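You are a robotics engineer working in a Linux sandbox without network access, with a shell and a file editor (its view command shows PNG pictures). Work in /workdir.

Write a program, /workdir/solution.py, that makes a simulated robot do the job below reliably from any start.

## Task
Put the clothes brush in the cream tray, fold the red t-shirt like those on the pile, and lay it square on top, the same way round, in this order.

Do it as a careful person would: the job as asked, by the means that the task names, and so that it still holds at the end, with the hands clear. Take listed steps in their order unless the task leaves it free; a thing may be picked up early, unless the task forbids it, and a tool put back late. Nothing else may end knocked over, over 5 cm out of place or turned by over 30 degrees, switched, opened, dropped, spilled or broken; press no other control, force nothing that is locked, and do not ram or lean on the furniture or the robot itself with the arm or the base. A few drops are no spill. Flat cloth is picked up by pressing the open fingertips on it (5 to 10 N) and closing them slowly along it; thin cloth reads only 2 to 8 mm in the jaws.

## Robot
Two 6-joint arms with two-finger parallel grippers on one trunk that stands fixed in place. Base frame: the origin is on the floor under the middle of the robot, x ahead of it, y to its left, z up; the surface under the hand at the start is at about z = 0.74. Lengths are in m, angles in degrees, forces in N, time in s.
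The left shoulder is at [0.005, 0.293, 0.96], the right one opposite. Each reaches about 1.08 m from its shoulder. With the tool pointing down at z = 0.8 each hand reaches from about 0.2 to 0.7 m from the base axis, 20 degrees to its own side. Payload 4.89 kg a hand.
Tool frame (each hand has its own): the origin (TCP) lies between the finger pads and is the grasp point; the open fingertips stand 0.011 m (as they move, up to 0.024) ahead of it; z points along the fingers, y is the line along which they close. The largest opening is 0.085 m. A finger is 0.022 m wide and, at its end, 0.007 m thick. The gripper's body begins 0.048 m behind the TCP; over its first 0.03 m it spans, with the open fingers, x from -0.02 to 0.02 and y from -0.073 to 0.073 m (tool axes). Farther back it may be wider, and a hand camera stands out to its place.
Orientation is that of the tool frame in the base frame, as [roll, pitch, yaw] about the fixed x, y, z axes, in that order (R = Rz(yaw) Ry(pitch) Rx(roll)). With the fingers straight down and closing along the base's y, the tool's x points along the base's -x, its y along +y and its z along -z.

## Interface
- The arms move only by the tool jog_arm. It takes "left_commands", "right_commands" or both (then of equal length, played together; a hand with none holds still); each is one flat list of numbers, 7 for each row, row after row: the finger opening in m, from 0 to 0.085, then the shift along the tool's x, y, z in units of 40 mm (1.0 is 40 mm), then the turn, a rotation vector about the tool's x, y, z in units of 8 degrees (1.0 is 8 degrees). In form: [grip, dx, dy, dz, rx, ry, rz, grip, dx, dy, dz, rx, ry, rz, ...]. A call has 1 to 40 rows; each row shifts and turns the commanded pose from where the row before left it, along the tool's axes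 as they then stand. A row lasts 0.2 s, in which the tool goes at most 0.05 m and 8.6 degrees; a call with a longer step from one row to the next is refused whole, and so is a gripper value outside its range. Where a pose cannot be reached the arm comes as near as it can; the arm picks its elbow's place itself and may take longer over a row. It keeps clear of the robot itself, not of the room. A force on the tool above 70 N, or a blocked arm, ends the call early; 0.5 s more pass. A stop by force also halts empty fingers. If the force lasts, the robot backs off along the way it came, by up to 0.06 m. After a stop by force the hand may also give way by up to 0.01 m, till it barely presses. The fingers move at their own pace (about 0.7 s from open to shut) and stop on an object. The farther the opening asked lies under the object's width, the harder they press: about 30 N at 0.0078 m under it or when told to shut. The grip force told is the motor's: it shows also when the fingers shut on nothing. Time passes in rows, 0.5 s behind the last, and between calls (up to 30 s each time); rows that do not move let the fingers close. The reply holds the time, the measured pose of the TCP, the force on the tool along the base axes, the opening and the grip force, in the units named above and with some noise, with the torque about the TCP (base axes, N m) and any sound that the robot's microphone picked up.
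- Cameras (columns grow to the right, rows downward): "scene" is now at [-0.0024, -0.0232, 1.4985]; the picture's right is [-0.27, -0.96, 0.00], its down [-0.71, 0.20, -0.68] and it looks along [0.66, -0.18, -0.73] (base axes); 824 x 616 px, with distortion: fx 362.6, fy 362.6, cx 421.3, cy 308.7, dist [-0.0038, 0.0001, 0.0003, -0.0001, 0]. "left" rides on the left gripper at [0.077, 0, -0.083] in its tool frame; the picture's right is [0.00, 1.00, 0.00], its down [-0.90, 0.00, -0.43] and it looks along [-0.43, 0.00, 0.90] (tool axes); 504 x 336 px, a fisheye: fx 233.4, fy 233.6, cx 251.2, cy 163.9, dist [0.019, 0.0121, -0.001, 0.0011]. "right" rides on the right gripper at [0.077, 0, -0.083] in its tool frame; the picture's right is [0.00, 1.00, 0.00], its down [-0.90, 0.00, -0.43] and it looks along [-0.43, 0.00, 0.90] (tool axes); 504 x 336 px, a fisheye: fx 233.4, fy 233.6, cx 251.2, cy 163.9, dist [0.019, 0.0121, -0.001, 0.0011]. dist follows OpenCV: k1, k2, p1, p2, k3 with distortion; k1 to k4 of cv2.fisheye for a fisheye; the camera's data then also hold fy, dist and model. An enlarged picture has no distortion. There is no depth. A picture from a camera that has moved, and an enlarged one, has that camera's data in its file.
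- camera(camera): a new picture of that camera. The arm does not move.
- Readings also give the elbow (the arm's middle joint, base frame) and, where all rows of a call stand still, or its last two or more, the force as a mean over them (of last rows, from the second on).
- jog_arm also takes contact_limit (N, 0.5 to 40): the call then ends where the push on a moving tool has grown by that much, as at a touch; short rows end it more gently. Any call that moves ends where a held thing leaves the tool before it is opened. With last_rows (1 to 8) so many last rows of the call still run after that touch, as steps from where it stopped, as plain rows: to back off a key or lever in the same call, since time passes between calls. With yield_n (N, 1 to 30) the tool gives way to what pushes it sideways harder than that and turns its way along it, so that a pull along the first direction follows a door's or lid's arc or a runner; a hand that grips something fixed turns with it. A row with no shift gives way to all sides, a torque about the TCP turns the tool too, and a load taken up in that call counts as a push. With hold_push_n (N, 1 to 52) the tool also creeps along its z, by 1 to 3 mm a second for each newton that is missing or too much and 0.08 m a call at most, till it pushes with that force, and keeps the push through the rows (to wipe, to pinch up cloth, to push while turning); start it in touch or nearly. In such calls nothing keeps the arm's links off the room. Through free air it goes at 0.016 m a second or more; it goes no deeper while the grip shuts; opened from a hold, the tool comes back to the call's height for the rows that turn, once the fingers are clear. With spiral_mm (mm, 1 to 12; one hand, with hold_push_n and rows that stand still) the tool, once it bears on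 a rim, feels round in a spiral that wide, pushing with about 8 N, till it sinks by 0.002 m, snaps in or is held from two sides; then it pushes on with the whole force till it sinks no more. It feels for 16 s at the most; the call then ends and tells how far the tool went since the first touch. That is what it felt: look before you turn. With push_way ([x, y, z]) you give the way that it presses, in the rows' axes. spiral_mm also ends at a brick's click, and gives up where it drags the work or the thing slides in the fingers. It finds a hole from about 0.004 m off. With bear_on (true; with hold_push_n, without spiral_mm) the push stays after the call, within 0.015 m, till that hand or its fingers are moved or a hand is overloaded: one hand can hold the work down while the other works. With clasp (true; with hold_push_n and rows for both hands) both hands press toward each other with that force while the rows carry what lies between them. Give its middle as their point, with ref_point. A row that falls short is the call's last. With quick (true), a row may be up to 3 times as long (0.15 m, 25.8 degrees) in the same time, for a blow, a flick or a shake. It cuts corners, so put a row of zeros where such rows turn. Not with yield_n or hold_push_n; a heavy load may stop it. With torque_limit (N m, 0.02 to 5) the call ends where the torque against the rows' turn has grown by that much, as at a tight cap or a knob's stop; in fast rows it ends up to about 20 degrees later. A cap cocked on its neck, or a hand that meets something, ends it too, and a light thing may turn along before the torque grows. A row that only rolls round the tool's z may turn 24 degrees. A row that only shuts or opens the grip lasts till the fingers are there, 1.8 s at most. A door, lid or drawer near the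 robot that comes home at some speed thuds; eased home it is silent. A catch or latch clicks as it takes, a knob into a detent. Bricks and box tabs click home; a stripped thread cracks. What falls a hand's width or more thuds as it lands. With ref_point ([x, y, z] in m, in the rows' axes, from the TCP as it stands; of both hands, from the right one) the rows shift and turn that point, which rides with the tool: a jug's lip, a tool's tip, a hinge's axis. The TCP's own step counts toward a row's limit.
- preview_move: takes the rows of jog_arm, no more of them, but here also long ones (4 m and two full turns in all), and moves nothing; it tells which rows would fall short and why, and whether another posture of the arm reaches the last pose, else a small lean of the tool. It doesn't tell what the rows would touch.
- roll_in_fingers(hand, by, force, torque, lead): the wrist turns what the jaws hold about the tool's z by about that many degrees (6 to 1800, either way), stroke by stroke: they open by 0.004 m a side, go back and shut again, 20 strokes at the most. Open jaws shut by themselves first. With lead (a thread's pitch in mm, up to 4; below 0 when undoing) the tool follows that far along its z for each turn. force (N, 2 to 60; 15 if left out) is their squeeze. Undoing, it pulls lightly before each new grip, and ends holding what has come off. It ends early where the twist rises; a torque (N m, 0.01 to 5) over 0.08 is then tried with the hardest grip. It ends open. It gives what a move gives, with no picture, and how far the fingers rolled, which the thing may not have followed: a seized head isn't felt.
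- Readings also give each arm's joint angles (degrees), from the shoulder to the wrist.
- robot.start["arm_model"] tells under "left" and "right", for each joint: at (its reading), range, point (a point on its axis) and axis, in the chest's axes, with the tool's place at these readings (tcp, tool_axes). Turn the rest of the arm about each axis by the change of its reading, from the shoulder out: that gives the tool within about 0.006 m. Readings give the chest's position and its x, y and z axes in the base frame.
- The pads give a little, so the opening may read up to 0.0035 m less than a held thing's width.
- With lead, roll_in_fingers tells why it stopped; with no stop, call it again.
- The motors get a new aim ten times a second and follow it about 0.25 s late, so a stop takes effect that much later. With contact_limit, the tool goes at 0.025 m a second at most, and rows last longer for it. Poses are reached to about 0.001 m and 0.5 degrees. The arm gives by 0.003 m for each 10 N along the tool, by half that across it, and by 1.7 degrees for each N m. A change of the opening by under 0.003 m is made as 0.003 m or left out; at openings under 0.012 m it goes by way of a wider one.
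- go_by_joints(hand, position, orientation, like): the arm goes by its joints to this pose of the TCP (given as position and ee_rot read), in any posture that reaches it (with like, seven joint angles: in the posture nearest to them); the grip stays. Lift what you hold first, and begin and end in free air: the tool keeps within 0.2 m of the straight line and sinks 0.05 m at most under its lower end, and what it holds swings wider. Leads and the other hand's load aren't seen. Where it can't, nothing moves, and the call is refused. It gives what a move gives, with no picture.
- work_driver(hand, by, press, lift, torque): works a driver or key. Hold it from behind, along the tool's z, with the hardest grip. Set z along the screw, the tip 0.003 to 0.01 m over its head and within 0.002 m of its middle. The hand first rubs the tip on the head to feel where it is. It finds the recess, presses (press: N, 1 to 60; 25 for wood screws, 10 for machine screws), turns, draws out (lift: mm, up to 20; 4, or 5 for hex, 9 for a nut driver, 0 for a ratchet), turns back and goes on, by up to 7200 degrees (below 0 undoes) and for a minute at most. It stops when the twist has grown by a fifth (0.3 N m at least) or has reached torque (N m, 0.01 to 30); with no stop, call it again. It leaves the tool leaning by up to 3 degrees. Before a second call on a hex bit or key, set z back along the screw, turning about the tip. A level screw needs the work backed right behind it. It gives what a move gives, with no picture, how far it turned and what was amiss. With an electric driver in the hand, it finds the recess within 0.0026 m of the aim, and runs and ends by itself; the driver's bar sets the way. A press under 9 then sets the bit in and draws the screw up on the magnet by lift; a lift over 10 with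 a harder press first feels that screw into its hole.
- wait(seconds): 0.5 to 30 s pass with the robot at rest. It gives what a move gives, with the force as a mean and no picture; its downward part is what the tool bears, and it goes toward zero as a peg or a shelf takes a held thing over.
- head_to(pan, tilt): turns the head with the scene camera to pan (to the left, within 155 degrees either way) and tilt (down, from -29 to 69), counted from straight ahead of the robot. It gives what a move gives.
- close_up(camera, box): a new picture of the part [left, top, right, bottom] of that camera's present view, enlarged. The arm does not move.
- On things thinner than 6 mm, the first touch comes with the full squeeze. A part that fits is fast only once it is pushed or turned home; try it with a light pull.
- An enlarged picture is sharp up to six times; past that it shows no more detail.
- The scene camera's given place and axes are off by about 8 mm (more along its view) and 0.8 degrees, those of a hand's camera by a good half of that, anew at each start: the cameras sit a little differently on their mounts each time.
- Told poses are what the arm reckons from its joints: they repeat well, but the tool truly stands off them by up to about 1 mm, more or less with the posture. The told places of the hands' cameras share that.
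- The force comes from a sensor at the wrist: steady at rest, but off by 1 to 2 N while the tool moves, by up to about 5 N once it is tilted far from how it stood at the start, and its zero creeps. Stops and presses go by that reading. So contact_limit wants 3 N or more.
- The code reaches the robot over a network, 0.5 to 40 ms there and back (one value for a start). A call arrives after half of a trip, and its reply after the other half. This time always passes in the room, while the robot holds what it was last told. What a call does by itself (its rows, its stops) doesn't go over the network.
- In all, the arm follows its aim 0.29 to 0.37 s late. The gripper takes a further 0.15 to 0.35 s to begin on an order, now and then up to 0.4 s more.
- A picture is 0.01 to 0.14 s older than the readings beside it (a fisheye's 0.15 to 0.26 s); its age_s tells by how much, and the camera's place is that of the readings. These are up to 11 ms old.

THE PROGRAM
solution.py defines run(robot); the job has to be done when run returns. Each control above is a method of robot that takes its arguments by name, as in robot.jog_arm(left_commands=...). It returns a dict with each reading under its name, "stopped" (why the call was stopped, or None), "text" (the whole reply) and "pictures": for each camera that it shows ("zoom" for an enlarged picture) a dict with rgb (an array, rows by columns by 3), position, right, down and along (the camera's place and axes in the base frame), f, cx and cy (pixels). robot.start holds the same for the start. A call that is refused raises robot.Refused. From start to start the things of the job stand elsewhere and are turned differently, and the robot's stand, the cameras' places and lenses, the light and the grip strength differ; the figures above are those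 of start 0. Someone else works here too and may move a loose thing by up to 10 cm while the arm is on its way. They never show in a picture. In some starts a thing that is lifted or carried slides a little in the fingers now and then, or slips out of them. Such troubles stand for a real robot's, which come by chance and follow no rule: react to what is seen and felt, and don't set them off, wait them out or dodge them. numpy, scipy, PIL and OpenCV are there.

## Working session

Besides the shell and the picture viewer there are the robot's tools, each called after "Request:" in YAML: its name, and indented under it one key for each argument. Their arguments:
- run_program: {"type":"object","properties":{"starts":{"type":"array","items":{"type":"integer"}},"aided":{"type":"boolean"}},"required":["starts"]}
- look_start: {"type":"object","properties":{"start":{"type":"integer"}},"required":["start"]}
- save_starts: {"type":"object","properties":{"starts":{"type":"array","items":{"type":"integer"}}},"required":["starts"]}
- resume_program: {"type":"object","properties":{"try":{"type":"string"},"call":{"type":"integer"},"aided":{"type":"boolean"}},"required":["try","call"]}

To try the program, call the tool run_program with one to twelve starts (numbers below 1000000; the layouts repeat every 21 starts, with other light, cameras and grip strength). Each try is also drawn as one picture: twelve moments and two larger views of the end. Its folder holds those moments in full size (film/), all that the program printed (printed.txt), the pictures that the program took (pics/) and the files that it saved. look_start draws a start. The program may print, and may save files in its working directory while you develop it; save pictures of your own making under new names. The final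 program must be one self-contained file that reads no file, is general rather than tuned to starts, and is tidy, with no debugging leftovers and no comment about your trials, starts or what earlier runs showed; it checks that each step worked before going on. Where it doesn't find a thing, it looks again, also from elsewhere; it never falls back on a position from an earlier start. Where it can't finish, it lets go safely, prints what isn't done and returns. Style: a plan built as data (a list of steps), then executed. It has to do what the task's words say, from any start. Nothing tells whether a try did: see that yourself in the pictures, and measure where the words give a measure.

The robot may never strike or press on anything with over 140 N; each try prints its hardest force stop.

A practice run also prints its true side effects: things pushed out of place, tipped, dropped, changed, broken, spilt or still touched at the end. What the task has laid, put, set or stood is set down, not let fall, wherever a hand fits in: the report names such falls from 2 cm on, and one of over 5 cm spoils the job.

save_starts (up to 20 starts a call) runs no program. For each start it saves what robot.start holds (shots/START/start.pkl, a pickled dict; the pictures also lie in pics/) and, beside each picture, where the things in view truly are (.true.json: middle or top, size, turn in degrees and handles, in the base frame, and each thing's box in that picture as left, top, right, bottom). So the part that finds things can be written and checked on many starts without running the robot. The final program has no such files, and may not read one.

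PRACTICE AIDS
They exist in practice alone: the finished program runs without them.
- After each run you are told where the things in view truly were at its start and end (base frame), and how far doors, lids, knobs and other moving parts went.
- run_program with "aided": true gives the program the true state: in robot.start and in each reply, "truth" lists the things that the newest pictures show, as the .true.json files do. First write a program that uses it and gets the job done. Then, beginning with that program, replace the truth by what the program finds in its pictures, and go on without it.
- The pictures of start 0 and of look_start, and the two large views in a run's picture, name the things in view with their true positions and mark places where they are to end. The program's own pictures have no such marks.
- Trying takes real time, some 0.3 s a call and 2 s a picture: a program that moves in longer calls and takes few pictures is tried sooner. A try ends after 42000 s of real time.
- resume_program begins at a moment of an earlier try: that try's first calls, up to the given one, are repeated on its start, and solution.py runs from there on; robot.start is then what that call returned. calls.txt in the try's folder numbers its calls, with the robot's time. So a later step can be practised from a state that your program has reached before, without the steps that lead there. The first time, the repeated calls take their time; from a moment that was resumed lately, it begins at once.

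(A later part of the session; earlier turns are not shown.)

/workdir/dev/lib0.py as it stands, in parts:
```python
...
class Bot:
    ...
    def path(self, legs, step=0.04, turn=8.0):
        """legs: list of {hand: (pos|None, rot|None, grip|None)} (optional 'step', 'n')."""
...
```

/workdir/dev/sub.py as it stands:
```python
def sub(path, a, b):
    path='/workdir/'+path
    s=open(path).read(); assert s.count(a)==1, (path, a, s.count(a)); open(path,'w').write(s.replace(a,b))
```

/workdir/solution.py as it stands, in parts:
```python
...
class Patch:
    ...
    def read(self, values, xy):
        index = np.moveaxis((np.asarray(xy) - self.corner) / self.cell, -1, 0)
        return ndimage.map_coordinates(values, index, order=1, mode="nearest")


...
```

```bash
cd /workdir && cat src/s5_job.py
```

```text
# ---------------------------------------------------------------- what the steps share

class Job:
    """The robot, and what it has seen of the table and the things on it."""

    def __init__(self, robot):
        self.arms = Arms(robot)
        self.eyes = Eyes(robot, self.arms)
        self.table = self.tray = self.pile = self.pile_home = None

    def seek(self, name, finder, near=None):
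        """Look for a thing near where it was, then over the whole table, then at each part of it."""
        views = [] if near is None else [(Frame(near, self.table.yaw).box((0.55, 0.55)), near)]
        views += [(self.table.moved(-0.1, 0).box((0.6, 1.3)), None)]
        views += [(self.table.moved(0, left).box((0.8, 0.7)), None) for left in (0.4, -0.4, 0.0)]
        for corners, place in views:
            found = finder(self.eyes.clear_view(above(corners, 0.02)), self.table, place)
            if found is not None:
                return found
        raise Setback(f"the {name} is nowhere to be seen")

    def see_table(self, picture):
        table = self.table = find_table(picture)
        self.arms.walls = [(table.world([TABLE[0] / 2 - 0.01, 0]), -table.ahead), (table.world([0, -TABLE[1] / 2 - 0.03]), table.left)]

    def shirt_in(self, picture, middle, half=0.6):
        return Silhouette(picture, middle, picture.cover([block(self.pile, PILE, 0.018)]), half=half, table=self.table)

    def see_shirt(self):
        """The shirt's silhouette, wherever it lies beside the pile."""
        def finder(picture, table, near):
            shirt = self.shirt_in(picture, table.origin, 0.85)
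            return shirt if shirt.area > 0.015 else None

        return self.seek("red t-shirt", finder)

    def view_shirt(self, frame, size, hands=HANDS):
        """A clear picture of this part of the table, and the shirt's silhouette in it."""
        picture = self.eyes.clear_view(above(frame.box(size), 0.0), hands)
        return picture, self.shirt_in(picture, frame.origin, max(size) * 0.7)

    def room_at(self, xy, shirt):
        """The distance from each place to the nearest thing or edge of the table."""
        return np.min([-shirt.depth(xy), self.pile.beyond(xy, PILE), self.tray.beyond(xy, TRAY), -self.table.beyond(xy, TABLE)], 0)

    def places(self, cell):
        ahead, left = np.meshgrid(*(np.arange(-size / 2, size / 2, cell) for size in TABLE))
        return self.table.world(np.stack([ahead.ravel(), left.ravel()], 1))

    def best_site(self, outline, stops, heading, turn, pile_offset=0.0):
        """The frame in which a cloth of this outline lies clear, and each (hand, ahead, left, height) is in reach."""
        xy, outline, best = self.places(0.015), subdivided(np.asarray(outline, float), 0.04), (np.inf, None)
        patch = Patch(self.table.origin, 1.6, 0.005)
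        costs = (3000 * np.maximum(0.03 - self.tray.moved(0, 0.5).beyond(patch.xy, (TRAY[0], TRAY[1] + 1)), 0),
                 1500 * np.maximum(0.03 - self.pile.moved(0, -0.5).beyond(patch.xy, (PILE[0], PILE[1] + 1)), 0),
                 100 * np.maximum(PILE[1] / 2 + pile_offset - self.pile.local(patch.xy)[..., 1], 0),
                 1500 * np.maximum(0.03 + self.table.beyond(patch.xy, TABLE), 0))
        for yaw in heading + np.arange(-turn, turn + 1, 5):
            turned = Frame(np.zeros(2), yaw)
            cells = tuple(((xy[:, None] + turned.world(outline) - patch.corner) / patch.cell).round().astype(int).T)
            cost = 0.3 * abs(yaw - heading) + sum(c[cells].max(0) for c in costs)
            for hand, ahead, left, height in stops:
                place = xy + turned.world([ahead, left])
                reach = norm(above(place, height) - ARM_BASE[hand])
                cost += 60 * np.maximum(reach - 0.8, 0) + 1500 * np.maximum(reach - 1.01, 0) + 1e4 * np.maximum(reach - 1.05, 0)
                cost += 300 * np.maximum(0.52 - norm(place), 0) + 600 * np.maximum(0.36 - norm(place - ARM_BASE[hand][:2]), 0)
            if cost.min() < best[0]:
                best = (cost.min(), Frame(xy[np.argmin(cost)], yaw))
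        print("   site %.0f" % best[0], best[1])  # DEV
        return best[1]


# ---------------------------------------------------------------- looking round

def showing_options(job, hand, shirt, distance, used):
    """Poses that show a fingertip to the scene camera against the bare table, about so far from the robot."""
    eye, backdrop = job.eyes.wide.position, job.places(0.05)
    backdrop = above(backdrop[job.room_at(backdrop, shirt) > 0.09], 0.0)
    low, high = (backdrop + (eye - backdrop) * height / (eye[2] - TABLE_Z) for height in (0.08, 0.2))
    pos = np.vstack([low[job.room_at(low[:, :2], shirt) > 0.09], high])
    sight = angle_of(pos - eye)
    steepness = np.degrees(np.arctan2(eye[2] - pos[:, 2], norm((pos - eye)[:, :2])))
    tilt = -np.clip(steepness - 35, 0, 30)[:, None] * unit(sight)
    yaw = bearing(hand, pos) + wrap(sight + 90 - bearing(hand, pos), 180)
    postures = arm_posture(hand, pos, yaw, tilt)[1]
    hidden = [share_hidden(eye, p[None] - 0.02 * UP, balls[None], slice(-14))[0] for p, balls in zip(pos, postures)]
    cost = 150 * abs(norm(pos[:, :2]) - distance) + abs(sight - job.table.yaw - SIDE[hand] * 25) + 300 * np.array(hidden)
    return Options(pos, yaw, tilt, cost + 200 * (pos[:, 2] - TABLE_Z) + sum(300 * np.maximum(0.25 - norm(pos - p), 0) for p in used))


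def fit_mount(sightings):
    """The camera's turn and shift that best explain where the fingertips showed; a sighting at odds with the rest is left out."""
    def misfit(mount):
        seen = [(Picture(data, mount).pixels(end) - pixel) / data["f"] / 0.0015 for data, end, pixel in sightings]
        return np.concatenate([*seen, mount / [0.012, 0.012, 0.012, 0.008, 0.008, 0.012]])

    fit = least_squares(misfit, np.zeros(6))
    if fit.cost < 12:
        return fit.cost, fit.x, sightings
    fewer = (fit_mount(sightings[:k] + sightings[k + 1:]) for k in range(len(sightings)))
    return min(fewer, key=lambda result: result[0] - 12 * len(result[2]))


def calibrate(job, shirt):
    """Find how the scene camera sits on its mount, by looking at the fingertips in several places."""
    arms, eyes, sightings = job.arms, job.eyes, []
    for distance in (0.5, 0.95, 0.7, 0.85):
        used = [end for _, end, _ in sightings]
        poses = arms.choose({h: showing_options(job, h, shirt, distance, used) for h in HANDS}, {h: Pose(grip=0.0) for h in HANDS})
        high = {h: pose.raised_to(0.24) for h, pose in poses.items()}
        arms.move(high, poses)
        for hand in HANDS:
            pose = arms.measured(hand)
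            picture = eyes.close_up(pose.pos + 0.09 * np.vstack([np.eye(3), -np.eye(3)]) - 0.03 * UP)
            end, pixel = find_fingertip(picture, pose)
            if pixel is not None:
                sightings.append((picture.data, end, pixel))
        arms.move(high)
        _, mount, sightings = fit_mount(sightings)
        if len(sightings) >= 4:
            break
    eyes.mount = mount
    print("mount", eyes.mount.round(4).tolist(), len(sightings), "%.1f" % _)  # DEV


def look_round(job):
    eyes = job.eyes
    first = eyes.wide
    job.see_table(first)
    eyes.turn_to(job.table.at(-0.05, 0.05, 0.1))
    job.tray = job.seek("tray", find_tray)
    job.pile = job.seek("pile", find_pile)
    calibrate(job, job.see_shirt())
    job.see_table(Picture(first.data, eyes.mount, first.arm_balls))
    job.tray = job.seek("tray", find_tray, job.tray.origin)
    job.pile = job.seek("pile", find_pile, job.pile.origin)


# ---------------------------------------------------------------- the brush

def brush_in(job, picture, near):
    """The brush's frame and the height of its top: on the pile, else in the tray or on the table."""
    for top in (PILE[2] + BRUSH[2], BRUSH[2]):
        brush = find_brush(picture, job.table, top, near)
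        if brush is not None and (top == BRUSH[2] or job.pile.beyond(brush.origin, PILE) < 0):
            return brush, top + 0.004 * (job.tray.beyond(brush.origin, TRAY) < 0)
    return None


def carrying_poses(arms, hand, source, target):
    """The cheapest way to hold the brush at both (frame, top): its cost, and the two poses."""
    flip, turn, lean = (a.ravel() for a in np.meshgrid([-180.0, 0, 180], [-180.0, 0, 180], np.arange(-40.0, 41, 5)))
    first = source[0].yaw + flip
    second = first + wrap(target[0].yaw - first, 180) + turn
    cost, poses = 0.5 * abs(lean) + 0.2 * abs(second - first) + 0.05 * abs(first - bearing(hand, source[0].origin)), []
    for (frame, top), yaw in ((source, first), (target, second)):
        poses.append(Pose(above(frame.origin, top - 0.002), yaw, lean[:, None] * unit(yaw)))
        cost = cost + arm_posture(hand, poses[-1].pos + 0.04 * UP, *poses[-1][1:3])[0] + arms.room_cost(arm_posture(hand, *poses[-1][:3])[1])
    k = np.argmin(cost)
    return cost[k], [Pose(p.pos, p.yaw[k], p.tilt[k]) for p in poses]


def carry_brush(job, hand, source, target, shirt):
    """Take the brush from one (frame, top) to the other. Gives up, with an empty hand, if it loses it."""
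    arms, eyes = job.arms, job.eyes
    (brush, top), in_tray = source, target[0] is job.tray
    on_shirt = shirt.depth(brush.origin[None])[0] > -0.03 and job.pile.beyond(brush.origin, PILE) > 0
    take = carrying_poses(arms, hand, source, target)[1][0]
    arms.go({hand: take.raised_to(0.24)._replace(grip=0.08)}, {hand: take.raised_to(0.24 if on_shirt else top + 0.09)})
    picture = eyes.from_hand(hand)
    seen = find_brush(picture, job.table, top, brush.origin)
    if seen is None:
        return
    if on_shirt:
        eyes_at = np.array([eyes.wide.position, picture.position])
        rays = above([brush.origin, seen.origin], top) - eyes_at
        point = eyes_at[1] + rays[1] * np.linalg.lstsq(rays.T * [1, -1], eyes_at[1] - eyes_at[0], rcond=None)[0][1]
        seen, top = Frame(point[:2], seen.yaw), float(np.clip(point[2] - TABLE_Z, top, 0.18))
    take, put = carrying_poses(arms, hand, (seen, top), target)[1]
    arms.go({hand: take.shifted(0.04 * UP)}, {hand: take, "exact": True, "step": 0.02}, {hand: Pose(grip=0.02), "exact": True})

    def holding():
        return 0.025 < arms.opening(hand) < 0.06

    def travel(goal):
        start = arms.aim[hand]
        way = [start.towards(goal, share) for share in np.linspace(0, 1, 2 + int(norm(goal.pos - start.pos) / 0.045))]
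        xy = np.array([pose.pos[:2] for pose in way])
        heights = np.max([np.interp(-shirt.depth(xy), [0.07, 0.2], [0.22, 0.075]), np.interp(job.pile.beyond(xy, PILE), [0.07, 0.12], [0.1, 0.075])], 0)
        return arms.move(*({hand: pose._replace(pos=above(p, z))} for pose, p, z in zip(way, xy, heights))) and holding()

    arrived = holding() and travel(put)
    for _ in range(3):
        if not (arrived and in_tray and tray_has_moved(eyes.close_up(block(job.tray, TRAY, 0.14)), job.table, job.tray, arms.aim[hand])):
            break
        arrived = travel(put.shifted(np.append(0.22 * SIDE[hand] * job.table.left, 0)))
        job.tray = find_tray(eyes.close_up(block(job.tray, TRAY, 0.14)), job.table, job.tray.origin) or job.tray
        turn = wrap(job.tray.yaw - put.yaw, 180)
        put = Pose(above(job.tray.origin, target[1] - 0.002), put.yaw + turn, norm(put.tilt) * unit(angle_of(put.tilt) + turn))
        arrived = arrived and travel(put)
    if arrived:
        arms.move({hand: put.shifted(0.02 * UP), "exact": True}, step=0.025)
    if holding():
        arms.move({hand: Pose(above(arms.aim[hand].pos, 0.02)), "exact": True}, step=0.005, contact_limit=3)
    print("brush", hand, arms.opening(hand), arms.aim[hand], str(arms.reply["stopped"])[:60])  # DEV
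    arms.move({hand: Pose(grip=0.056), "exact": True}, {hand: Pose(arms.aim[hand].pos + 0.06 * UP), "exact": True})


def stow_brush(job):
    """Bring the brush to the tray; by way of the table if neither hand reaches both."""
    near = job.pile.origin
    for _ in range(9):
        brush, top = job.seek("brush", lambda picture, table, place: brush_in(job, picture, place), near)
        job.tray = job.seek("tray", find_tray, job.tray.origin)
        if job.tray.beyond(brush.box(BRUSH), TRAY).max() < -0.002:
            return
        shirt = job.see_shirt()
        source, target = (brush, top), (job.tray, BRUSH[2] + 0.004)
        costs = {h: carrying_poses(job.arms, h, source, target)[0] for h in HANDS}
        if min(costs.values()) > 80:
            xy = job.places(0.02)
            reach = np.max([norm(xy - ARM_BASE[h][:2]) for h in HANDS], 0)
            spot = xy[np.argmin(np.maximum(reach, 0.8) + 0.05 * norm(xy - job.tray.origin) + 5 * np.maximum(0.1 - job.room_at(xy, shirt), 0))]
            target = (Frame(spot, angle_of(spot * [1, 0.5])), BRUSH[2])
            costs = {h: carrying_poses(job.arms, h, source, target)[0] for h in HANDS}
        carry_brush(job, min(costs, key=costs.get), source, target, shirt)
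        near = target[0].origin
    raise Setback("the brush does not come to lie in the tray")


# ---------------------------------------------------------------- the pile

def slide_pile(job, offset):
    """Push the pile sideways till it stands so far to the left of where it belongs."""
    arms = job.arms
    for _ in range(4):
        pile = job.pile = job.seek("pile", find_pile, job.pile.origin)
        job.pile_home = job.pile_home or pile
        way = pile.local(job.pile_home.world([0, offset]))[1]
        if abs(way) < 0.012:
            return
        push = np.sign(way) * pile.left
        start, end = (pile.origin + push * (d - PILE[1] / 2) for d in (-0.04, abs(way)))
        yaw, lean, cant = (a.ravel() for a in np.meshgrid(pile.yaw + np.array([-90.0, 90]), np.arange(0.0, 41, 5), np.arange(-12.0, 21, 4)))
        tilt = lean[:, None] * push + cant[:, None] * pile.ahead
        poses, cost = [touching(Pose(None, yaw, tilt), xy, 0.005, 0.07) for xy in (start, end)], {}
        for hand in HANDS:
            postures = [arm_posture(hand, *pose[:3]) for pose in poses]
            cost[hand] = abs(lean - 30) + 3 * abs(cant) + 0.05 * abs(yaw - arms.aim[hand].yaw) + sum(s + arms.room_cost(b) for s, b in postures)
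        hand = min(cost, key=lambda h: cost[h].min())
        k = np.argmin(cost[hand])
        start, end = (Pose(pose.pos[k], yaw[k], tilt[k], pose.grip) for pose in poses)
        clear = end.shifted(np.append(-0.025 * push, 0.004))
        print("push", hand, "%.3f" % way, yaw[k], lean[k], "cost %.0f" % cost[hand][k])  # DEV
        arms.move({hand: start.raised_to(0.2)}, {hand: start.shifted(0.04 * UP)}, {hand: start, "exact": True, "step": 0.02},
                  {hand: end, "exact": True, "step": 0.02}, {hand: clear, "exact": True}, {hand: clear.raised_to(0.2)})
        job.pile = pile.moved(0, way)
    raise Setback("the pile does not slide to its place")
```

```bash
cd /workdir && cat src/s6_fold.py dev/e16.py dev/head.py
```

```text
# ---------------------------------------------------------------- the shirt

HALF_LINE = 0.33
SIDE_SPOT = 0.218

# The hands' ways, as (ahead, height, lean), for laying the halved shirt, and for tucking its sides under on the pile.
HALVING_WAY = [(0.44, 0.42, 0), (0.28, 0.28, 10), (0.12, 0.14, 25), (0.02, 0.035, 38)]
TUCKING_WAY = [(0.2, 0.52, 0), (-0.01, 0.39, -20), (-0.14, 0.33, -30), (-0.12, 0.27, -30), (-0.05, 0.18, -30),
               (0.02, 0.10, -35), (0.08, 0.055, -45), (0.143, 0.036, -50)]


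def laying_way(length):
    """The hands' way, as (ahead, height) from where the cloth's end is to lie, for laying it out away from the robot."""
    return [(-0.1, length + 0.04), (0.1, length - 0.06), (0.27, length - 0.22), (length, 0.04)]


def both_hands(width, way):
    return [(h, ahead, SIDE[h] * width / 2, height) for h in HANDS for ahead, height, *_ in way]


def take_up(job):
    """Get hold of the shirt with the right hand: by the top of its heap, else by a near corner."""
    arms, eye = job.arms, job.eyes.wide.position
    for height in (0.11, 0.07, 0, 0, 0):
        shirt = job.see_shirt()
        middle = shirt.points.mean(0)
        if height and shirt.area < 0.1:
            middle += (eye[:2] - middle) * 0.05 / (eye[2] - TABLE_Z)
            grab = Pose(above(middle, height), bearing("right", middle), UPRIGHT, 0.06)
            arms.go({"right": grab.raised_to(0.22)}, {"right": grab}, {"right": Pose(grip=0.0), "exact": True})
        else:
            picture, shirt = job.view_shirt(Frame(middle, job.table.yaw), (0.8, 0.9))
            side = 1 if len(find_print(picture, shirt)) > 100 else -1
            pinch(arms, {"right": find_tip(shirt, middle + 0.5 * unit(job.table.yaw + 45 * side))})
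        arms.holding = {"right"}
        arms.move({"right": arms.aim["right"].raised_to(0.3)})
        if has_cloth(arms, "right"):
            return
        let_go(arms, ["right"], 0.06)
    raise Setback("the hand does not get hold of the shirt")


def catch_lowest_end(job, hand):
    """Let the shirt hang from this hand, trail its lowest end on the table and pinch that with the other."""
    arms, other = job.arms, OTHER[hand]
    site = job.best_site([(-0.07, 0.1), (0.28, 0.1), (0.28, -0.1), (-0.07, -0.1)],
                         [(hand, -0.06, 0, 0.84), (hand, 0.28, 0, 0.6), (other, 0, 0, 0)], job.table.yaw + SIDE[hand] * 60, 40)
    top = Pose(site.at(-0.06, 0, 0.85), bearing(hand, site.origin), UPRIGHT)
    carry(arms, {hand: arms.aim[hand].towards(top, 0.3).raised_to(0.5)}, {hand: top})
    picture = job.eyes.clear_view(block(site.moved(-0.06, 0), (0.3, 0.3, 0.55)), [other])
    length = min(hang_length(picture, top.pos, picture.cover([block(job.pile, PILE, 0.018)])), 0.81)
    carry(arms, {hand: top._replace(pos=site.at(-0.06, 0, length + 0.04))},
          {hand: top._replace(pos=site.at(0.28, 0, max(length - 0.19, 0.15))), "step": 0.04})
    tell(job, "hang %.3f" % length)  # DEV
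    for _ in range(3):
        shirt = job.view_shirt(site.moved(0.03, 0), (0.36, 0.4), [other])[1]
        pinch(arms, {other: find_tip(shirt, site.world([0.4, 0]), site.local(shirt.points)[:, 0] < 0.17)}, thickness=0.003)
        arms.move({other: arms.aim[other].raised_to(0.08)})
        if has_cloth(arms, other):
            return length
        arms.holding.remove(other)
    raise Setback("the hand does not get hold of the shirt's end")


def hand_over(arms, hand):
    """This hand lets go, once the other has lifted its end."""
    giver, taker = arms.aim[hand], arms.aim[OTHER[hand]]
    apart = np.append(unit(angle_of(taker.pos - giver.pos)), 0)
    carry(arms, {hand: Pose(above(giver.pos, 0.4), tilt=UPRIGHT), OTHER[hand]: Pose(above(giver.pos + 0.33 * apart, 0.42), tilt=UPRIGHT)})
    let_go(arms, [hand], 0.07)


def lay_out(job, hold, site, length):
    """Lay the hanging cloth on the site, as far out as the hands reach, and let go. Gives the line at which it ends."""
    way = laying_way(length)
    end = length
    while max(norm(pose.pos - ARM_BASE[h]) for h, pose in hold.at(site, end, 0.04).items()) > 1.04 and end > 0.3:
        end -= 0.01
    carry(job.arms, *(hold.at(site, *stop) for stop in way[:-1]), hold.at(site, end, min(0.05 + 0.5 * (length - end), 0.1)), step=0.045)
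    hold.width -= 0.025
    job.arms.move(hold.at(site, end, 0.04))
    let_go(job.arms, opening=0.04)
    return site.moved(end, 0)


def open_out(job):
    """Pass the shirt from hand to hand by its lowest end till they hold opposite corners, and lay it out so."""
    arms, hand = job.arms, "right"
    take_up(job)
    for passes in range(1, 6):
        length = catch_lowest_end(job, hand)
        if passes >= job.passes and length > 0.62 or passes == 5:
            break
        hand_over(arms, hand)
        hand = OTHER[hand]
    site = job.best_site([(0.46, 0.39), (0.2, 0.33), (0, 0.15), (0, -0.15), (0.2, -0.28), (0.46, -0.39)],
                         both_hands(0.74, laying_way(0.46)[::3]), job.table.yaw / 2, 40)
    hold = Hold(arms)
    hold.straighten_hands()
    hold.width = min(length - 0.1, 0.6)
    carry(arms, hold.at(site, -0.05, 0.54))
    hold.tauten(0.85)
    width = hold.width
    tell(job, "diag hold")  # DEV
    line = lay_out(job, hold, site, 0.46)
    shirt = job.view_shirt(site.moved(0.24, 0), (0.66, 0.95))[1]
    tell(job, "diag laid")  # DEV
    job.sleeves = find_sleeves(shirt, line, width)
    print("sleeves", job.sleeves)  # DEV


def lay_flat(job):
    """Hang the shirt by its sleeves and lay it flat, face up and with the hem toward the robot."""
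    arms, length = job.arms, SLEEVE_SPOTS[0, 0] - 0.01
    site = job.best_site(np.clip(SHIRT, [0, -0.31], [0.56, 0.31]),
                         both_hands(0.5, [laying_way(length)[1], (0.49, 0.05)]) + both_hands(2 * SIDE_SPOT, [(HALF_LINE + 0.1, 0)]), job.table.yaw / 2, 40)
    pinch(arms, job.sleeves, thickness=0.003)
    hold = Hold(arms)
    lift = hold.at(hold.frame, 0, 0.2)
    hold.straighten_hands()
    hold.width = min(hold.width, 0.46)
    carry(arms, lift, hold.at(site, 0.1, 0.55), hold.at(site, -0.1, length + 0.07))
    hold.tauten(0.75)
    tell(job, "sleeve hold")  # DEV
    lay_out(job, hold, site, length)
    picture, shirt = job.view_shirt(site.moved(0.3, 0), (0.8, 0.8))
    tell(job, "flat laid")  # DEV
    job.shirt, sides = square_up(shirt, site, np.linspace(0.05, HALF_LINE, 6))
    letters = job.shirt.local(find_print(picture, shirt))
    print("print", len(letters), len(letters) and np.percentile(letters, [1, 50, 99], axis=0).T.tolist())  # DEV
    if len(letters) < 40:
        raise Setback("the shirt lies face down")
    if not 0.42 < sides.sum(0)[-1] < 0.52:
        raise Setback("the shirt does not lie flat")
    job.half_widths = dict(zip(HANDS, sides[:, -1]))


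def pile_offset(job):
    """How far the pile has to stand to the left of its place for the left hand to reach over it."""
    for offset in np.arange(0, 0.4, 0.01):
        if max(norm(job.pile_home.at(-0.155, left + offset, PILE[2] + height) - ARM_BASE["left"]) for left, height, _ in TUCKING_WAY) < 1.035:
            break
    return offset


def fold_in_half(job):
    """Lift the shirt by both sides at half its length, and lay it down with the chest on top."""
    arms, flat = job.arms, job.shirt
    job.pile_home = job.pile_home or job.pile
    site = job.best_site([(0, 0.24), (0.12, 0.3), (0.3, 0.3), (0.37, 0.08), (0.37, -0.08), (0.3, -0.29), (0.12, -0.29), (0, -0.24)],
                         both_hands(2 * SIDE_SPOT, HALVING_WAY[::3]) + [("left", 0.03, 0.143, 0), ("right", 0.33, 0.143, 0)],
                         job.table.yaw / 2, 20 + abs(job.table.yaw) // 5 * 5, pile_offset(job))
    pinch(arms, {h: (flat.world([HALF_LINE, SIDE[h] * (job.half_widths[h] - 0.022)]), flat.yaw + 90) for h in HANDS}, firmness=3)
    hold = Hold(arms)
    carry(arms, hold.at(hold.frame, 0, 0.15), hold.at(site, *HALVING_WAY[0]), step=0.04)
    tell(job, "half hold w %.3f T %.1f" % (hold.width, hold.tension()))  # DEV
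    carry(arms, *(hold.at(site, *stop) for stop in HALVING_WAY[1:]), step=0.035)
    let_go(arms)
    job.shirt = site
    job.length = see_halved(job)


def see_halved(job):
    """Measure the halved shirt anew; gives its length from the fold to the collar."""
    picture, shirt = job.view_shirt(job.shirt.moved(0.18, 0), (0.55, 0.75))
    tell(job, "halved")  # DEV
    frame, sides = square_up(shirt, job.shirt, [0.025, 0.04, 0.055])
    letters = frame.local(find_print(picture, shirt))
    print("print", len(letters), len(letters) and np.percentile(letters, [1, 50, 99], axis=0).T.tolist())  # DEV
    if len(letters) < 100:
        raise Setback("the halved shirt does not show its print")
    job.shirt = frame = frame.moved(0, np.percentile(letters[:, 1], [2, 98]).mean())
    top = shirt.extent(frame.world([(0, s) for s in np.linspace(0.2, -0.2, 17)]), frame.ahead)
    print("top", top)  # DEV
    return top[4:-4].max()


def draw_pile_near(job):
    slide_pile(job, pile_offset(job))


def fold_onto_pile(job):
    """Lift the halved shirt along its left fold line, and lay it on the pile so that both sides come to lie under it."""
    arms = job.arms
    length = job.length
    job.view_shirt(job.shirt.moved(0.18, 0), (0.55, 0.75)); tell(job, 'drawn')  # DEV
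    stations = {"left": 0.03, "right": min(length - 0.055, HALF_SHIRT[:, 0].max() - length - 0.02)}
    pinch(arms, {h: (job.shirt.world([stations[h], PILE[1] / 2]), job.shirt.yaw) for h in HANDS}, thickness=0.004, firmness=3)
    hold = Hold(arms)
    carry(arms, *(hold.at(hold.frame, *stop) for stop in [(0, 0.12), (-0.09, 0.3), (-0.2, 0.5), (-0.22, 0.59)]), step=0.04)
    tell(job, "side hold w %.3f T %.1f" % (hold.width, hold.tension()))  # DEV
    site = job.pile.moved(np.mean(list(stations.values())) - length / 2, 0, 90)
    legs = [hold.at(site, ahead, PILE[2] + height, lean) for ahead, height, lean in TUCKING_WAY]
    carry(arms, *legs[:3], step=0.03)
    tell(job, "turn", job.pile)  # DEV
    carry(arms, *legs[3:], step=0.025)
    tell(job, "laid", job.pile)  # DEV
    let_go(arms, opening=0.025)


def push_pile_back(job):
    slide_pile(job, 0.0)


def top_view(job):
    pile = job.pile
    job.arms.move({"right": job.arms.aim["right"].raised_to(0.25)}, {"right": Pose(pile.at(0.05, 0, 0.36), pile.yaw, -20 * pile.ahead, 0.085)})
    job.arms.robot.close_up(camera="right", box=[90, 0, 414, 270])
    job.eyes.clear_view(block(pile, PILE, 0.08))
    T = job.arms.robot.camera(camera="scene").get("truth", [])
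    for t in T:
        if t["name"] == "folded red t-shirt" and t["centre"][2] > 0.76:
            pile = Frame(np.array(t["centre"][:2]), t["yaw"] + 90)
            print("true pile", pile, "mine", job.pile)
    tell(job, "end", pile)


def run(robot):
    job = Job(robot)
    job.passes = 2 + int(robot.start["left_position"][0] * 1e4) % 2
    print("passes", job.passes)
    try:
        for step in (look_round, stow_brush, open_out, lay_flat, fold_in_half, draw_pile_near, fold_onto_pile, top_view, push_pile_back, top_view):
            print("==", step.__name__, job.arms.reply["time"])
            step(job)
    except Setback as e:
        print("SETBACK", e)
        _print("SETBACK", e)
        tell(job, "failed")


import time as _time
_print = print
_T0 = _time.time()
np.set_printoptions(legacy="1.25", precision=3, suppress=True)


def print(*a):
    with open("log.txt", "a") as f:
        _print(*a, file=f)


def truth(s, name):
    for t in s.get("truth", []):
        if t["name"] == name:
            return t


def show(arms, tag=""):
    s = arms.reply
    print(tag, "t", s["time"], "real %.0f" % (_time.time() - _T0), *[f"| {h[0]} {np.round(s[h+'_position'],3).tolist()} y{arms.aim[h].yaw:.0f} t{np.round(arms.aim[h].tilt).tolist()} F{s[h+'_wrist_force']} o{s[h+'_opening']} g{s[h+'_grasp_force']}" for h in HANDS])


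_move = Arms.move


def _logged(self, *legs, **kw):
    ok = _move(self, *legs, **kw)
    if not ok and "contact_limit" not in kw:
        print("STOPPED", self.reply["time"], str(self.reply["stopped"])[:120], [l[:200] for l in self.reply["text"].split("\n") if "row" in l])
    return ok


Arms.move = _logged


def tell(job, tag="", frame=None):
    t = truth(job.arms.robot.camera(camera="scene"), "red t-shirt")
    show(job.arms, tag)
    if t:
        P = np.array(t["own_corners"] + [t["neck"]])
        if frame is not None:
            P = np.c_[frame.local(P), P[:, 2] - TABLE_Z]
        print("     truth", P.round(3).tolist(), t["lies_open"], t["top_z"], frame.local(t["corners"]).round(3).tolist() if frame is not None else "")
```

```bash
cd /workdir && python3 - <<'E'
import sys; sys.path.insert(0,'dev')
from sub import sub
sub('src/s6_fold.py','(eye[:2] - middle) * 0.05 /','(eye[:2] - middle) * 0.028 /')
E
cat dev/mk2.sh; sh dev/mk2.sh dev/e16.py; python3 -c "import ast;ast.parse(open('solution.py').read())"; cat dev/sites.py | head -60
```

```text
#!/bin/bash
# usage: dev/mk2.sh driver.py  -> solution.py = src/s0 + dev head + rest of src + driver
cd /workdir; cat src/s0_base.py dev/head.py src/s[1-9]_*.py "$@" > solution.py; python3 -m py_compile solution.py
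"""Dry run of the cloth stages with ideal perception; draws the sites."""
import sys, os, json, runpy, numpy as np, cv2
sys.path.insert(0,'/workdir/dev'); os.chdir('/tmp')
import fake2
G={}; exec(open('/workdir/solution.py').read(),G)
globals().update({k:G[k] for k in ('Frame','unit','HANDS','PILE','TRAY','TABLE','SIDE')})
Ls=json.load(open('/workdir/dev/layouts.json')); ims=[]
for i in sys.argv[1:]:
    L=Ls[i]; open('log.txt','w').close()
    r=fake2.Fake(int(i)); job=G['Job'](r); job.passes=2
    job.see_table(job.eyes.wide)
    job.tray=Frame(np.array(L['tray'][:2]),L['a']); job.pile=job.pile_home=Frame(np.array(L['pile']),L['pile_yaw'])
    im=np.full((200,310,3),255,np.uint8)
    def draw(P,c):
        q=job.table.local(P); cv2.polylines(im,[np.int32(np.c_[155-q[:,1]*200,85-q[:,0]*200])],True,c,1,cv2.LINE_AA)
    draw(job.table.box(TABLE),(0,0,0)); draw(job.tray.box(TRAY),(0,150,150)); draw(job.pile.box(PILE),(0,0,200))
    sites=[]; cols=[(200,200,200),(200,200,200),(0,180,0),(255,0,0),(200,0,200)]
    bs=job.best_site
    def best(outline,*a):
        s=bs(outline,*a); draw(s.world(outline),cols[len(sites)]); sites.append(s); return s
    job.best_site=best
    class S: points=np.zeros((1,2))
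    G['tell']=lambda job,tag='',f=None: G['print']('--',tag,job.arms.reply['time'])
    G['hang_length']=lambda *a:[0.6,0.78][len(sites)-1]
    job.shirt_in=lambda *a:S
    def take(job):
        p=G['truth'](r.start,'red t-shirt')['centre']; job.arms.move({'right':G['Pose']([p[0],p[1],1.04],20.,np.zeros(2),0.)}); job.arms.holding={'right'}
    G['take_up']=take
    G['find_tip']=lambda *a:(sites[-1].origin,sites[-1].yaw)
    G['find_sleeves']=lambda s,line,w:{'left':(line.world([-.12,.35]),line.yaw-75),'right':(line.world([-.44,0]),line.yaw)}
    G['square_up']=lambda s,f,st:(f,np.full((2,len(st)),.24))
    G['find_print']=lambda *a:job.shirt.world(np.zeros((200,2)))
    S.extent=staticmethod(lambda *a:np.full(17,.363))
    def taut(self,most):
        self.width=0.74 if most>0.8 else 0.5
    G['Hold'].tauten=taut
    job.seek=lambda *a:job.pile
    try:
        for st in ('open_out','lay_flat','fold_in_half','draw_pile_near','fold_onto_pile'): G[st](job)
        draw(job.pile.box(PILE),(0,100,255)); G['push_pile_back'](job)
    finally:
        T=open('log.txt').read().split('\n')
        out=[]; n={}
        for l in T:
            if '!!' in l: k=l.split()[1]; n[k]=n.get(k,0)+1
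            elif l.startswith('--') or l.startswith('push') or 'site' in l:
                if n: out.append('!!'+str(n)); n={}
                out.append(' '.join(l.split()[:2]) if 'site' in l else l.split()[1] if l.startswith('--') else l)
        print(i,'t',round(r.t),'|'.join(out),n)
        open('log%s.txt'%i,'w').write('\n'.join(T))
    cv2.putText(im,i,(270,25),0,0.6,(0,0,0),1); ims.append(im[...,::-1])
import tools; tools.save('/tmp/m.png',ims,4)
```

Request:
run_program:
  starts: [8,0,2,1,19,13]
  aided: true

```text
start 8: the program ran to its end; ended at 165 s after 111 calls; force stops 0; side effects: none; picture: runs/021_start8/film.png
truly, at the start (base frame, m): clothes brush middle [0.658, -0.372, 0.794], turned -76.0 degrees; staff tray top [0.553, 0.391, 0.744], turned -86.0 degrees; red t-shirt middle [0.704, 0.03, 0.781], its own corners (two of the hem, then the upper outer ends) [[0.578, 0.097, 0.742], [0.707, 0.048, 0.741], [0.606, -0.031, 0.743], [0.649, 0.12, 0.741]], the middle of its top edge [0.841, -0.003, 0.749], 13% lying open; folded red t-shirt middle [0.702, -0.436, 0.769], turned -87.0 degrees; folded red t-shirt middle [0.72, -0.444, 0.749], turned -89.0 degrees; cream tray middle [0.553, 0.391, 0.751], turned -86.0 degrees
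truly, at the end (base frame, m): clothes brush middle [0.557, 0.394, 0.759], turned -86.0 degrees; staff tray top [0.553, 0.391, 0.744], turned -86.0 degrees; red t-shirt middle [0.89, 0.059, 0.748], its own corners (two of the hem, then the upper outer ends) [[0.683, 0.11, 0.742], [0.559, -0.149, 0.752], [1.007, -0.141, 0.764], [1.0, 0.148, 0.776]], the middle of its top edge [0.966, 0.088, 0.746], 59% lying open; cream tray middle [0.553, 0.391, 0.751], turned -86.0 degrees; folded red t-shirt middle [0.702, -0.436, 0.769], turned -87.0 degrees; folded red t-shirt middle [0.72, -0.444, 0.749], turned -89.0 degrees
SETBACK the shirt's near edge is not straight

start 0: the program ran to its end; ended at 411 s after 262 calls; force stops 0; side effects: staff tray was pushed out of place; picture: runs/021_start0/film.png
truly, at the start (base frame, m): clothes brush middle [0.693, -0.649, 0.794], turned -73.0 degrees; staff tray top [0.581, 0.167, 0.744], turned -88.0 degrees; red t-shirt middle [0.716, -0.3, 0.781], its own corners (two of the hem, then the upper outer ends) [[0.573, -0.295, 0.742], [0.711, -0.282, 0.741], [0.653, -0.398, 0.743], [0.628, -0.243, 0.741]], the middle of its top edge [0.853, -0.272, 0.749], 13% lying open; cream tray middle [0.581, 0.167, 0.751], turned -88.0 degrees; folded red t-shirt middle [0.741, -0.711, 0.769], turned -83.0 degrees
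truly, at the end (base frame, m): clothes brush middle [0.596, 0.31, 0.755], turned -84.0 degrees; staff tray top [0.585, 0.38, 0.744], turned -84.0 degrees; red t-shirt middle [0.738, -0.739, 0.793], its own corners (two of the hem, then the upper outer ends) [[0.881, -0.684, 0.781], [0.796, -0.731, 0.785], [0.801, -0.697, 0.78], [0.766, -0.779, 0.792]], the middle of its top edge [0.937, -0.699, 0.781], 30% lying open; folded red t-shirt middle [0.772, -0.72, 0.769], turned -87.0 degrees; folded red t-shirt middle [0.788, -0.712, 0.749], turned -89.0 degrees; cream tray middle [0.585, 0.38, 0.751], turned -84.0 degrees
SETBACK the pile does not slide to its place

start 2: the program ran to its end; ended at 192 s after 122 calls; force stops 0; side effects: none; picture: runs/021_start2/film.png
truly, at the start (base frame, m): clothes brush middle [0.623, -0.282, 0.794], turned -85.0 degrees; staff tray top [0.577, 0.545, 0.744], turned -97.0 degrees; red t-shirt middle [0.687, 0.154, 0.781], its own corners (two of the hem, then the upper outer ends) [[0.569, 0.235, 0.742], [0.692, 0.172, 0.741], [0.582, 0.105, 0.743], [0.643, 0.25, 0.741]], the middle of its top edge [0.818, 0.104, 0.749], 13% lying open; folded red t-shirt middle [0.656, -0.353, 0.769], turned -96.0 degrees; folded red t-shirt middle [0.673, -0.362, 0.749], turned -99.0 degrees; cream tray middle [0.577, 0.545, 0.751], turned -97.0 degrees
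truly, at the end (base frame, m): clothes brush middle [0.582, 0.549, 0.759], turned -97.0 degrees; staff tray top [0.577, 0.545, 0.744], turned -97.0 degrees; red t-shirt middle [0.623, -0.355, 0.795], its own corners (two of the hem, then the upper outer ends) [[0.773, -0.313, 0.781], [0.715, -0.354, 0.787], [0.671, -0.288, 0.78], [0.68, -0.403, 0.791]], the middle of its top edge [0.814, -0.38, 0.781], 28% lying open; folded red t-shirt middle [0.656, -0.353, 0.769], turned -96.0 degrees; folded red t-shirt middle [0.673, -0.362, 0.749], turned -99.0 degrees

start 1: the program ran to its end; ended at 258 s after 154 calls; force stops 0; side effects: none; picture: runs/021_start1/film.png
truly, at the start (base frame, m): clothes brush middle [0.723, -0.331, 0.794], turned -80.0 degrees; staff tray top [0.69, 0.476, 0.744], turned -93.0 degrees; red t-shirt middle [0.809, 0.129, 0.781], its own corners (two of the hem, then the upper outer ends) [[0.68, 0.189, 0.742], [0.812, 0.147, 0.741], [0.714, 0.063, 0.743], [0.75, 0.215, 0.741]], the middle of its top edge [0.948, 0.102, 0.749], 13% lying open; cream tray middle [0.69, 0.476, 0.751], turned -93.0 degrees; folded red t-shirt middle [0.763, -0.399, 0.769], turned -91.0 degrees
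truly, at the end (base frame, m): clothes brush middle [0.697, 0.482, 0.759], turned -93.0 degrees; staff tray top [0.69, 0.476, 0.744], turned -93.0 degrees; red t-shirt middle [0.728, -0.407, 0.795], its own corners (two of the hem, then the upper outer ends) [[0.853, -0.342, 0.781], [0.817, -0.39, 0.791], [0.777, -0.335, 0.78], [0.786, -0.425, 0.79]], the middle of its top edge [0.916, -0.406, 0.781], 28% lying open; cream tray middle [0.69, 0.476, 0.751], turned -93.0 degrees; folded red t-shirt middle [0.756, -0.396, 0.769], turned -92.0 degrees; folded red t-shirt middle [0.774, -0.398, 0.749], turned -94.0 degrees

start 19: the program ran to its end; ended at 253 s after 149 calls; force stops 0; side effects: none; picture: runs/021_start19/film.png
truly, at the start (base frame, m): clothes brush middle [0.57, -0.381, 0.794], turned -82.0 degrees; staff tray top [0.502, 0.41, 0.744], turned -94.0 degrees; red t-shirt middle [0.559, 0.029, 0.781], its own corners (two of the hem, then the upper outer ends) [[0.417, 0.024, 0.742], [0.553, 0.047, 0.741], [0.505, -0.073, 0.743], [0.467, 0.08, 0.741]], the middle of its top edge [0.694, 0.069, 0.749], 13% lying open; folded red t-shirt middle [0.608, -0.449, 0.769], turned -93.0 degrees; cream tray middle [0.502, 0.41, 0.751], turned -94.0 degrees; folded red t-shirt middle [0.625, -0.458, 0.749], turned -95.0 degrees
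truly, at the end (base frame, m): clothes brush middle [0.508, 0.415, 0.759], turned -93.0 degrees; staff tray top [0.502, 0.41, 0.744], turned -94.0 degrees; red t-shirt middle [0.558, -0.448, 0.794], its own corners (two of the hem, then the upper outer ends) [[0.691, -0.419, 0.784], [0.574, -0.456, 0.791], [0.627, -0.384, 0.78], [0.629, -0.502, 0.791]], the middle of its top edge [0.761, -0.46, 0.781], 30% lying open; folded red t-shirt middle [0.598, -0.444, 0.769], turned -94.0 degrees; folded red t-shirt middle [0.616, -0.448, 0.749], turned -96.0 degrees

start 13: the program ran to its end; ended at 41 s after 40 calls; force stops 0; side effects: none; picture: runs/021_start13/film.png
truly, at the start (base frame, m): clothes brush middle [0.743, -0.393, 0.794], turned -95.0 degrees; staff tray top [0.651, 0.353, 0.744], turned -91.0 degrees; red t-shirt middle [0.703, -0.018, 0.781], its own corners (two of the hem, then the upper outer ends) [[0.576, 0.047, 0.742], [0.706, 0.001, 0.741], [0.606, -0.08, 0.743], [0.647, 0.071, 0.741]], the middle of its top edge [0.84, -0.049, 0.749], 13% lying open; cream tray middle [0.651, 0.353, 0.751], turned -91.0 degrees
truly, at the end (base frame, m): clothes brush middle [0.702, -0.154, 0.761], turned -91.0 degrees; staff tray top [0.651, 0.353, 0.744], turned -91.0 degrees; red t-shirt middle [0.702, -0.017, 0.779], its own corners (two of the hem, then the upper outer ends) [[0.575, 0.047, 0.742], [0.706, 0.001, 0.741], [0.603, -0.073, 0.742], [0.647, 0.072, 0.741]], the middle of its top edge [0.84, -0.049, 0.75], 13% lying open; cream tray middle [0.651, 0.353, 0.751], turned -91.0 degrees
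SETBACK the brush is nowhere to be seen
```

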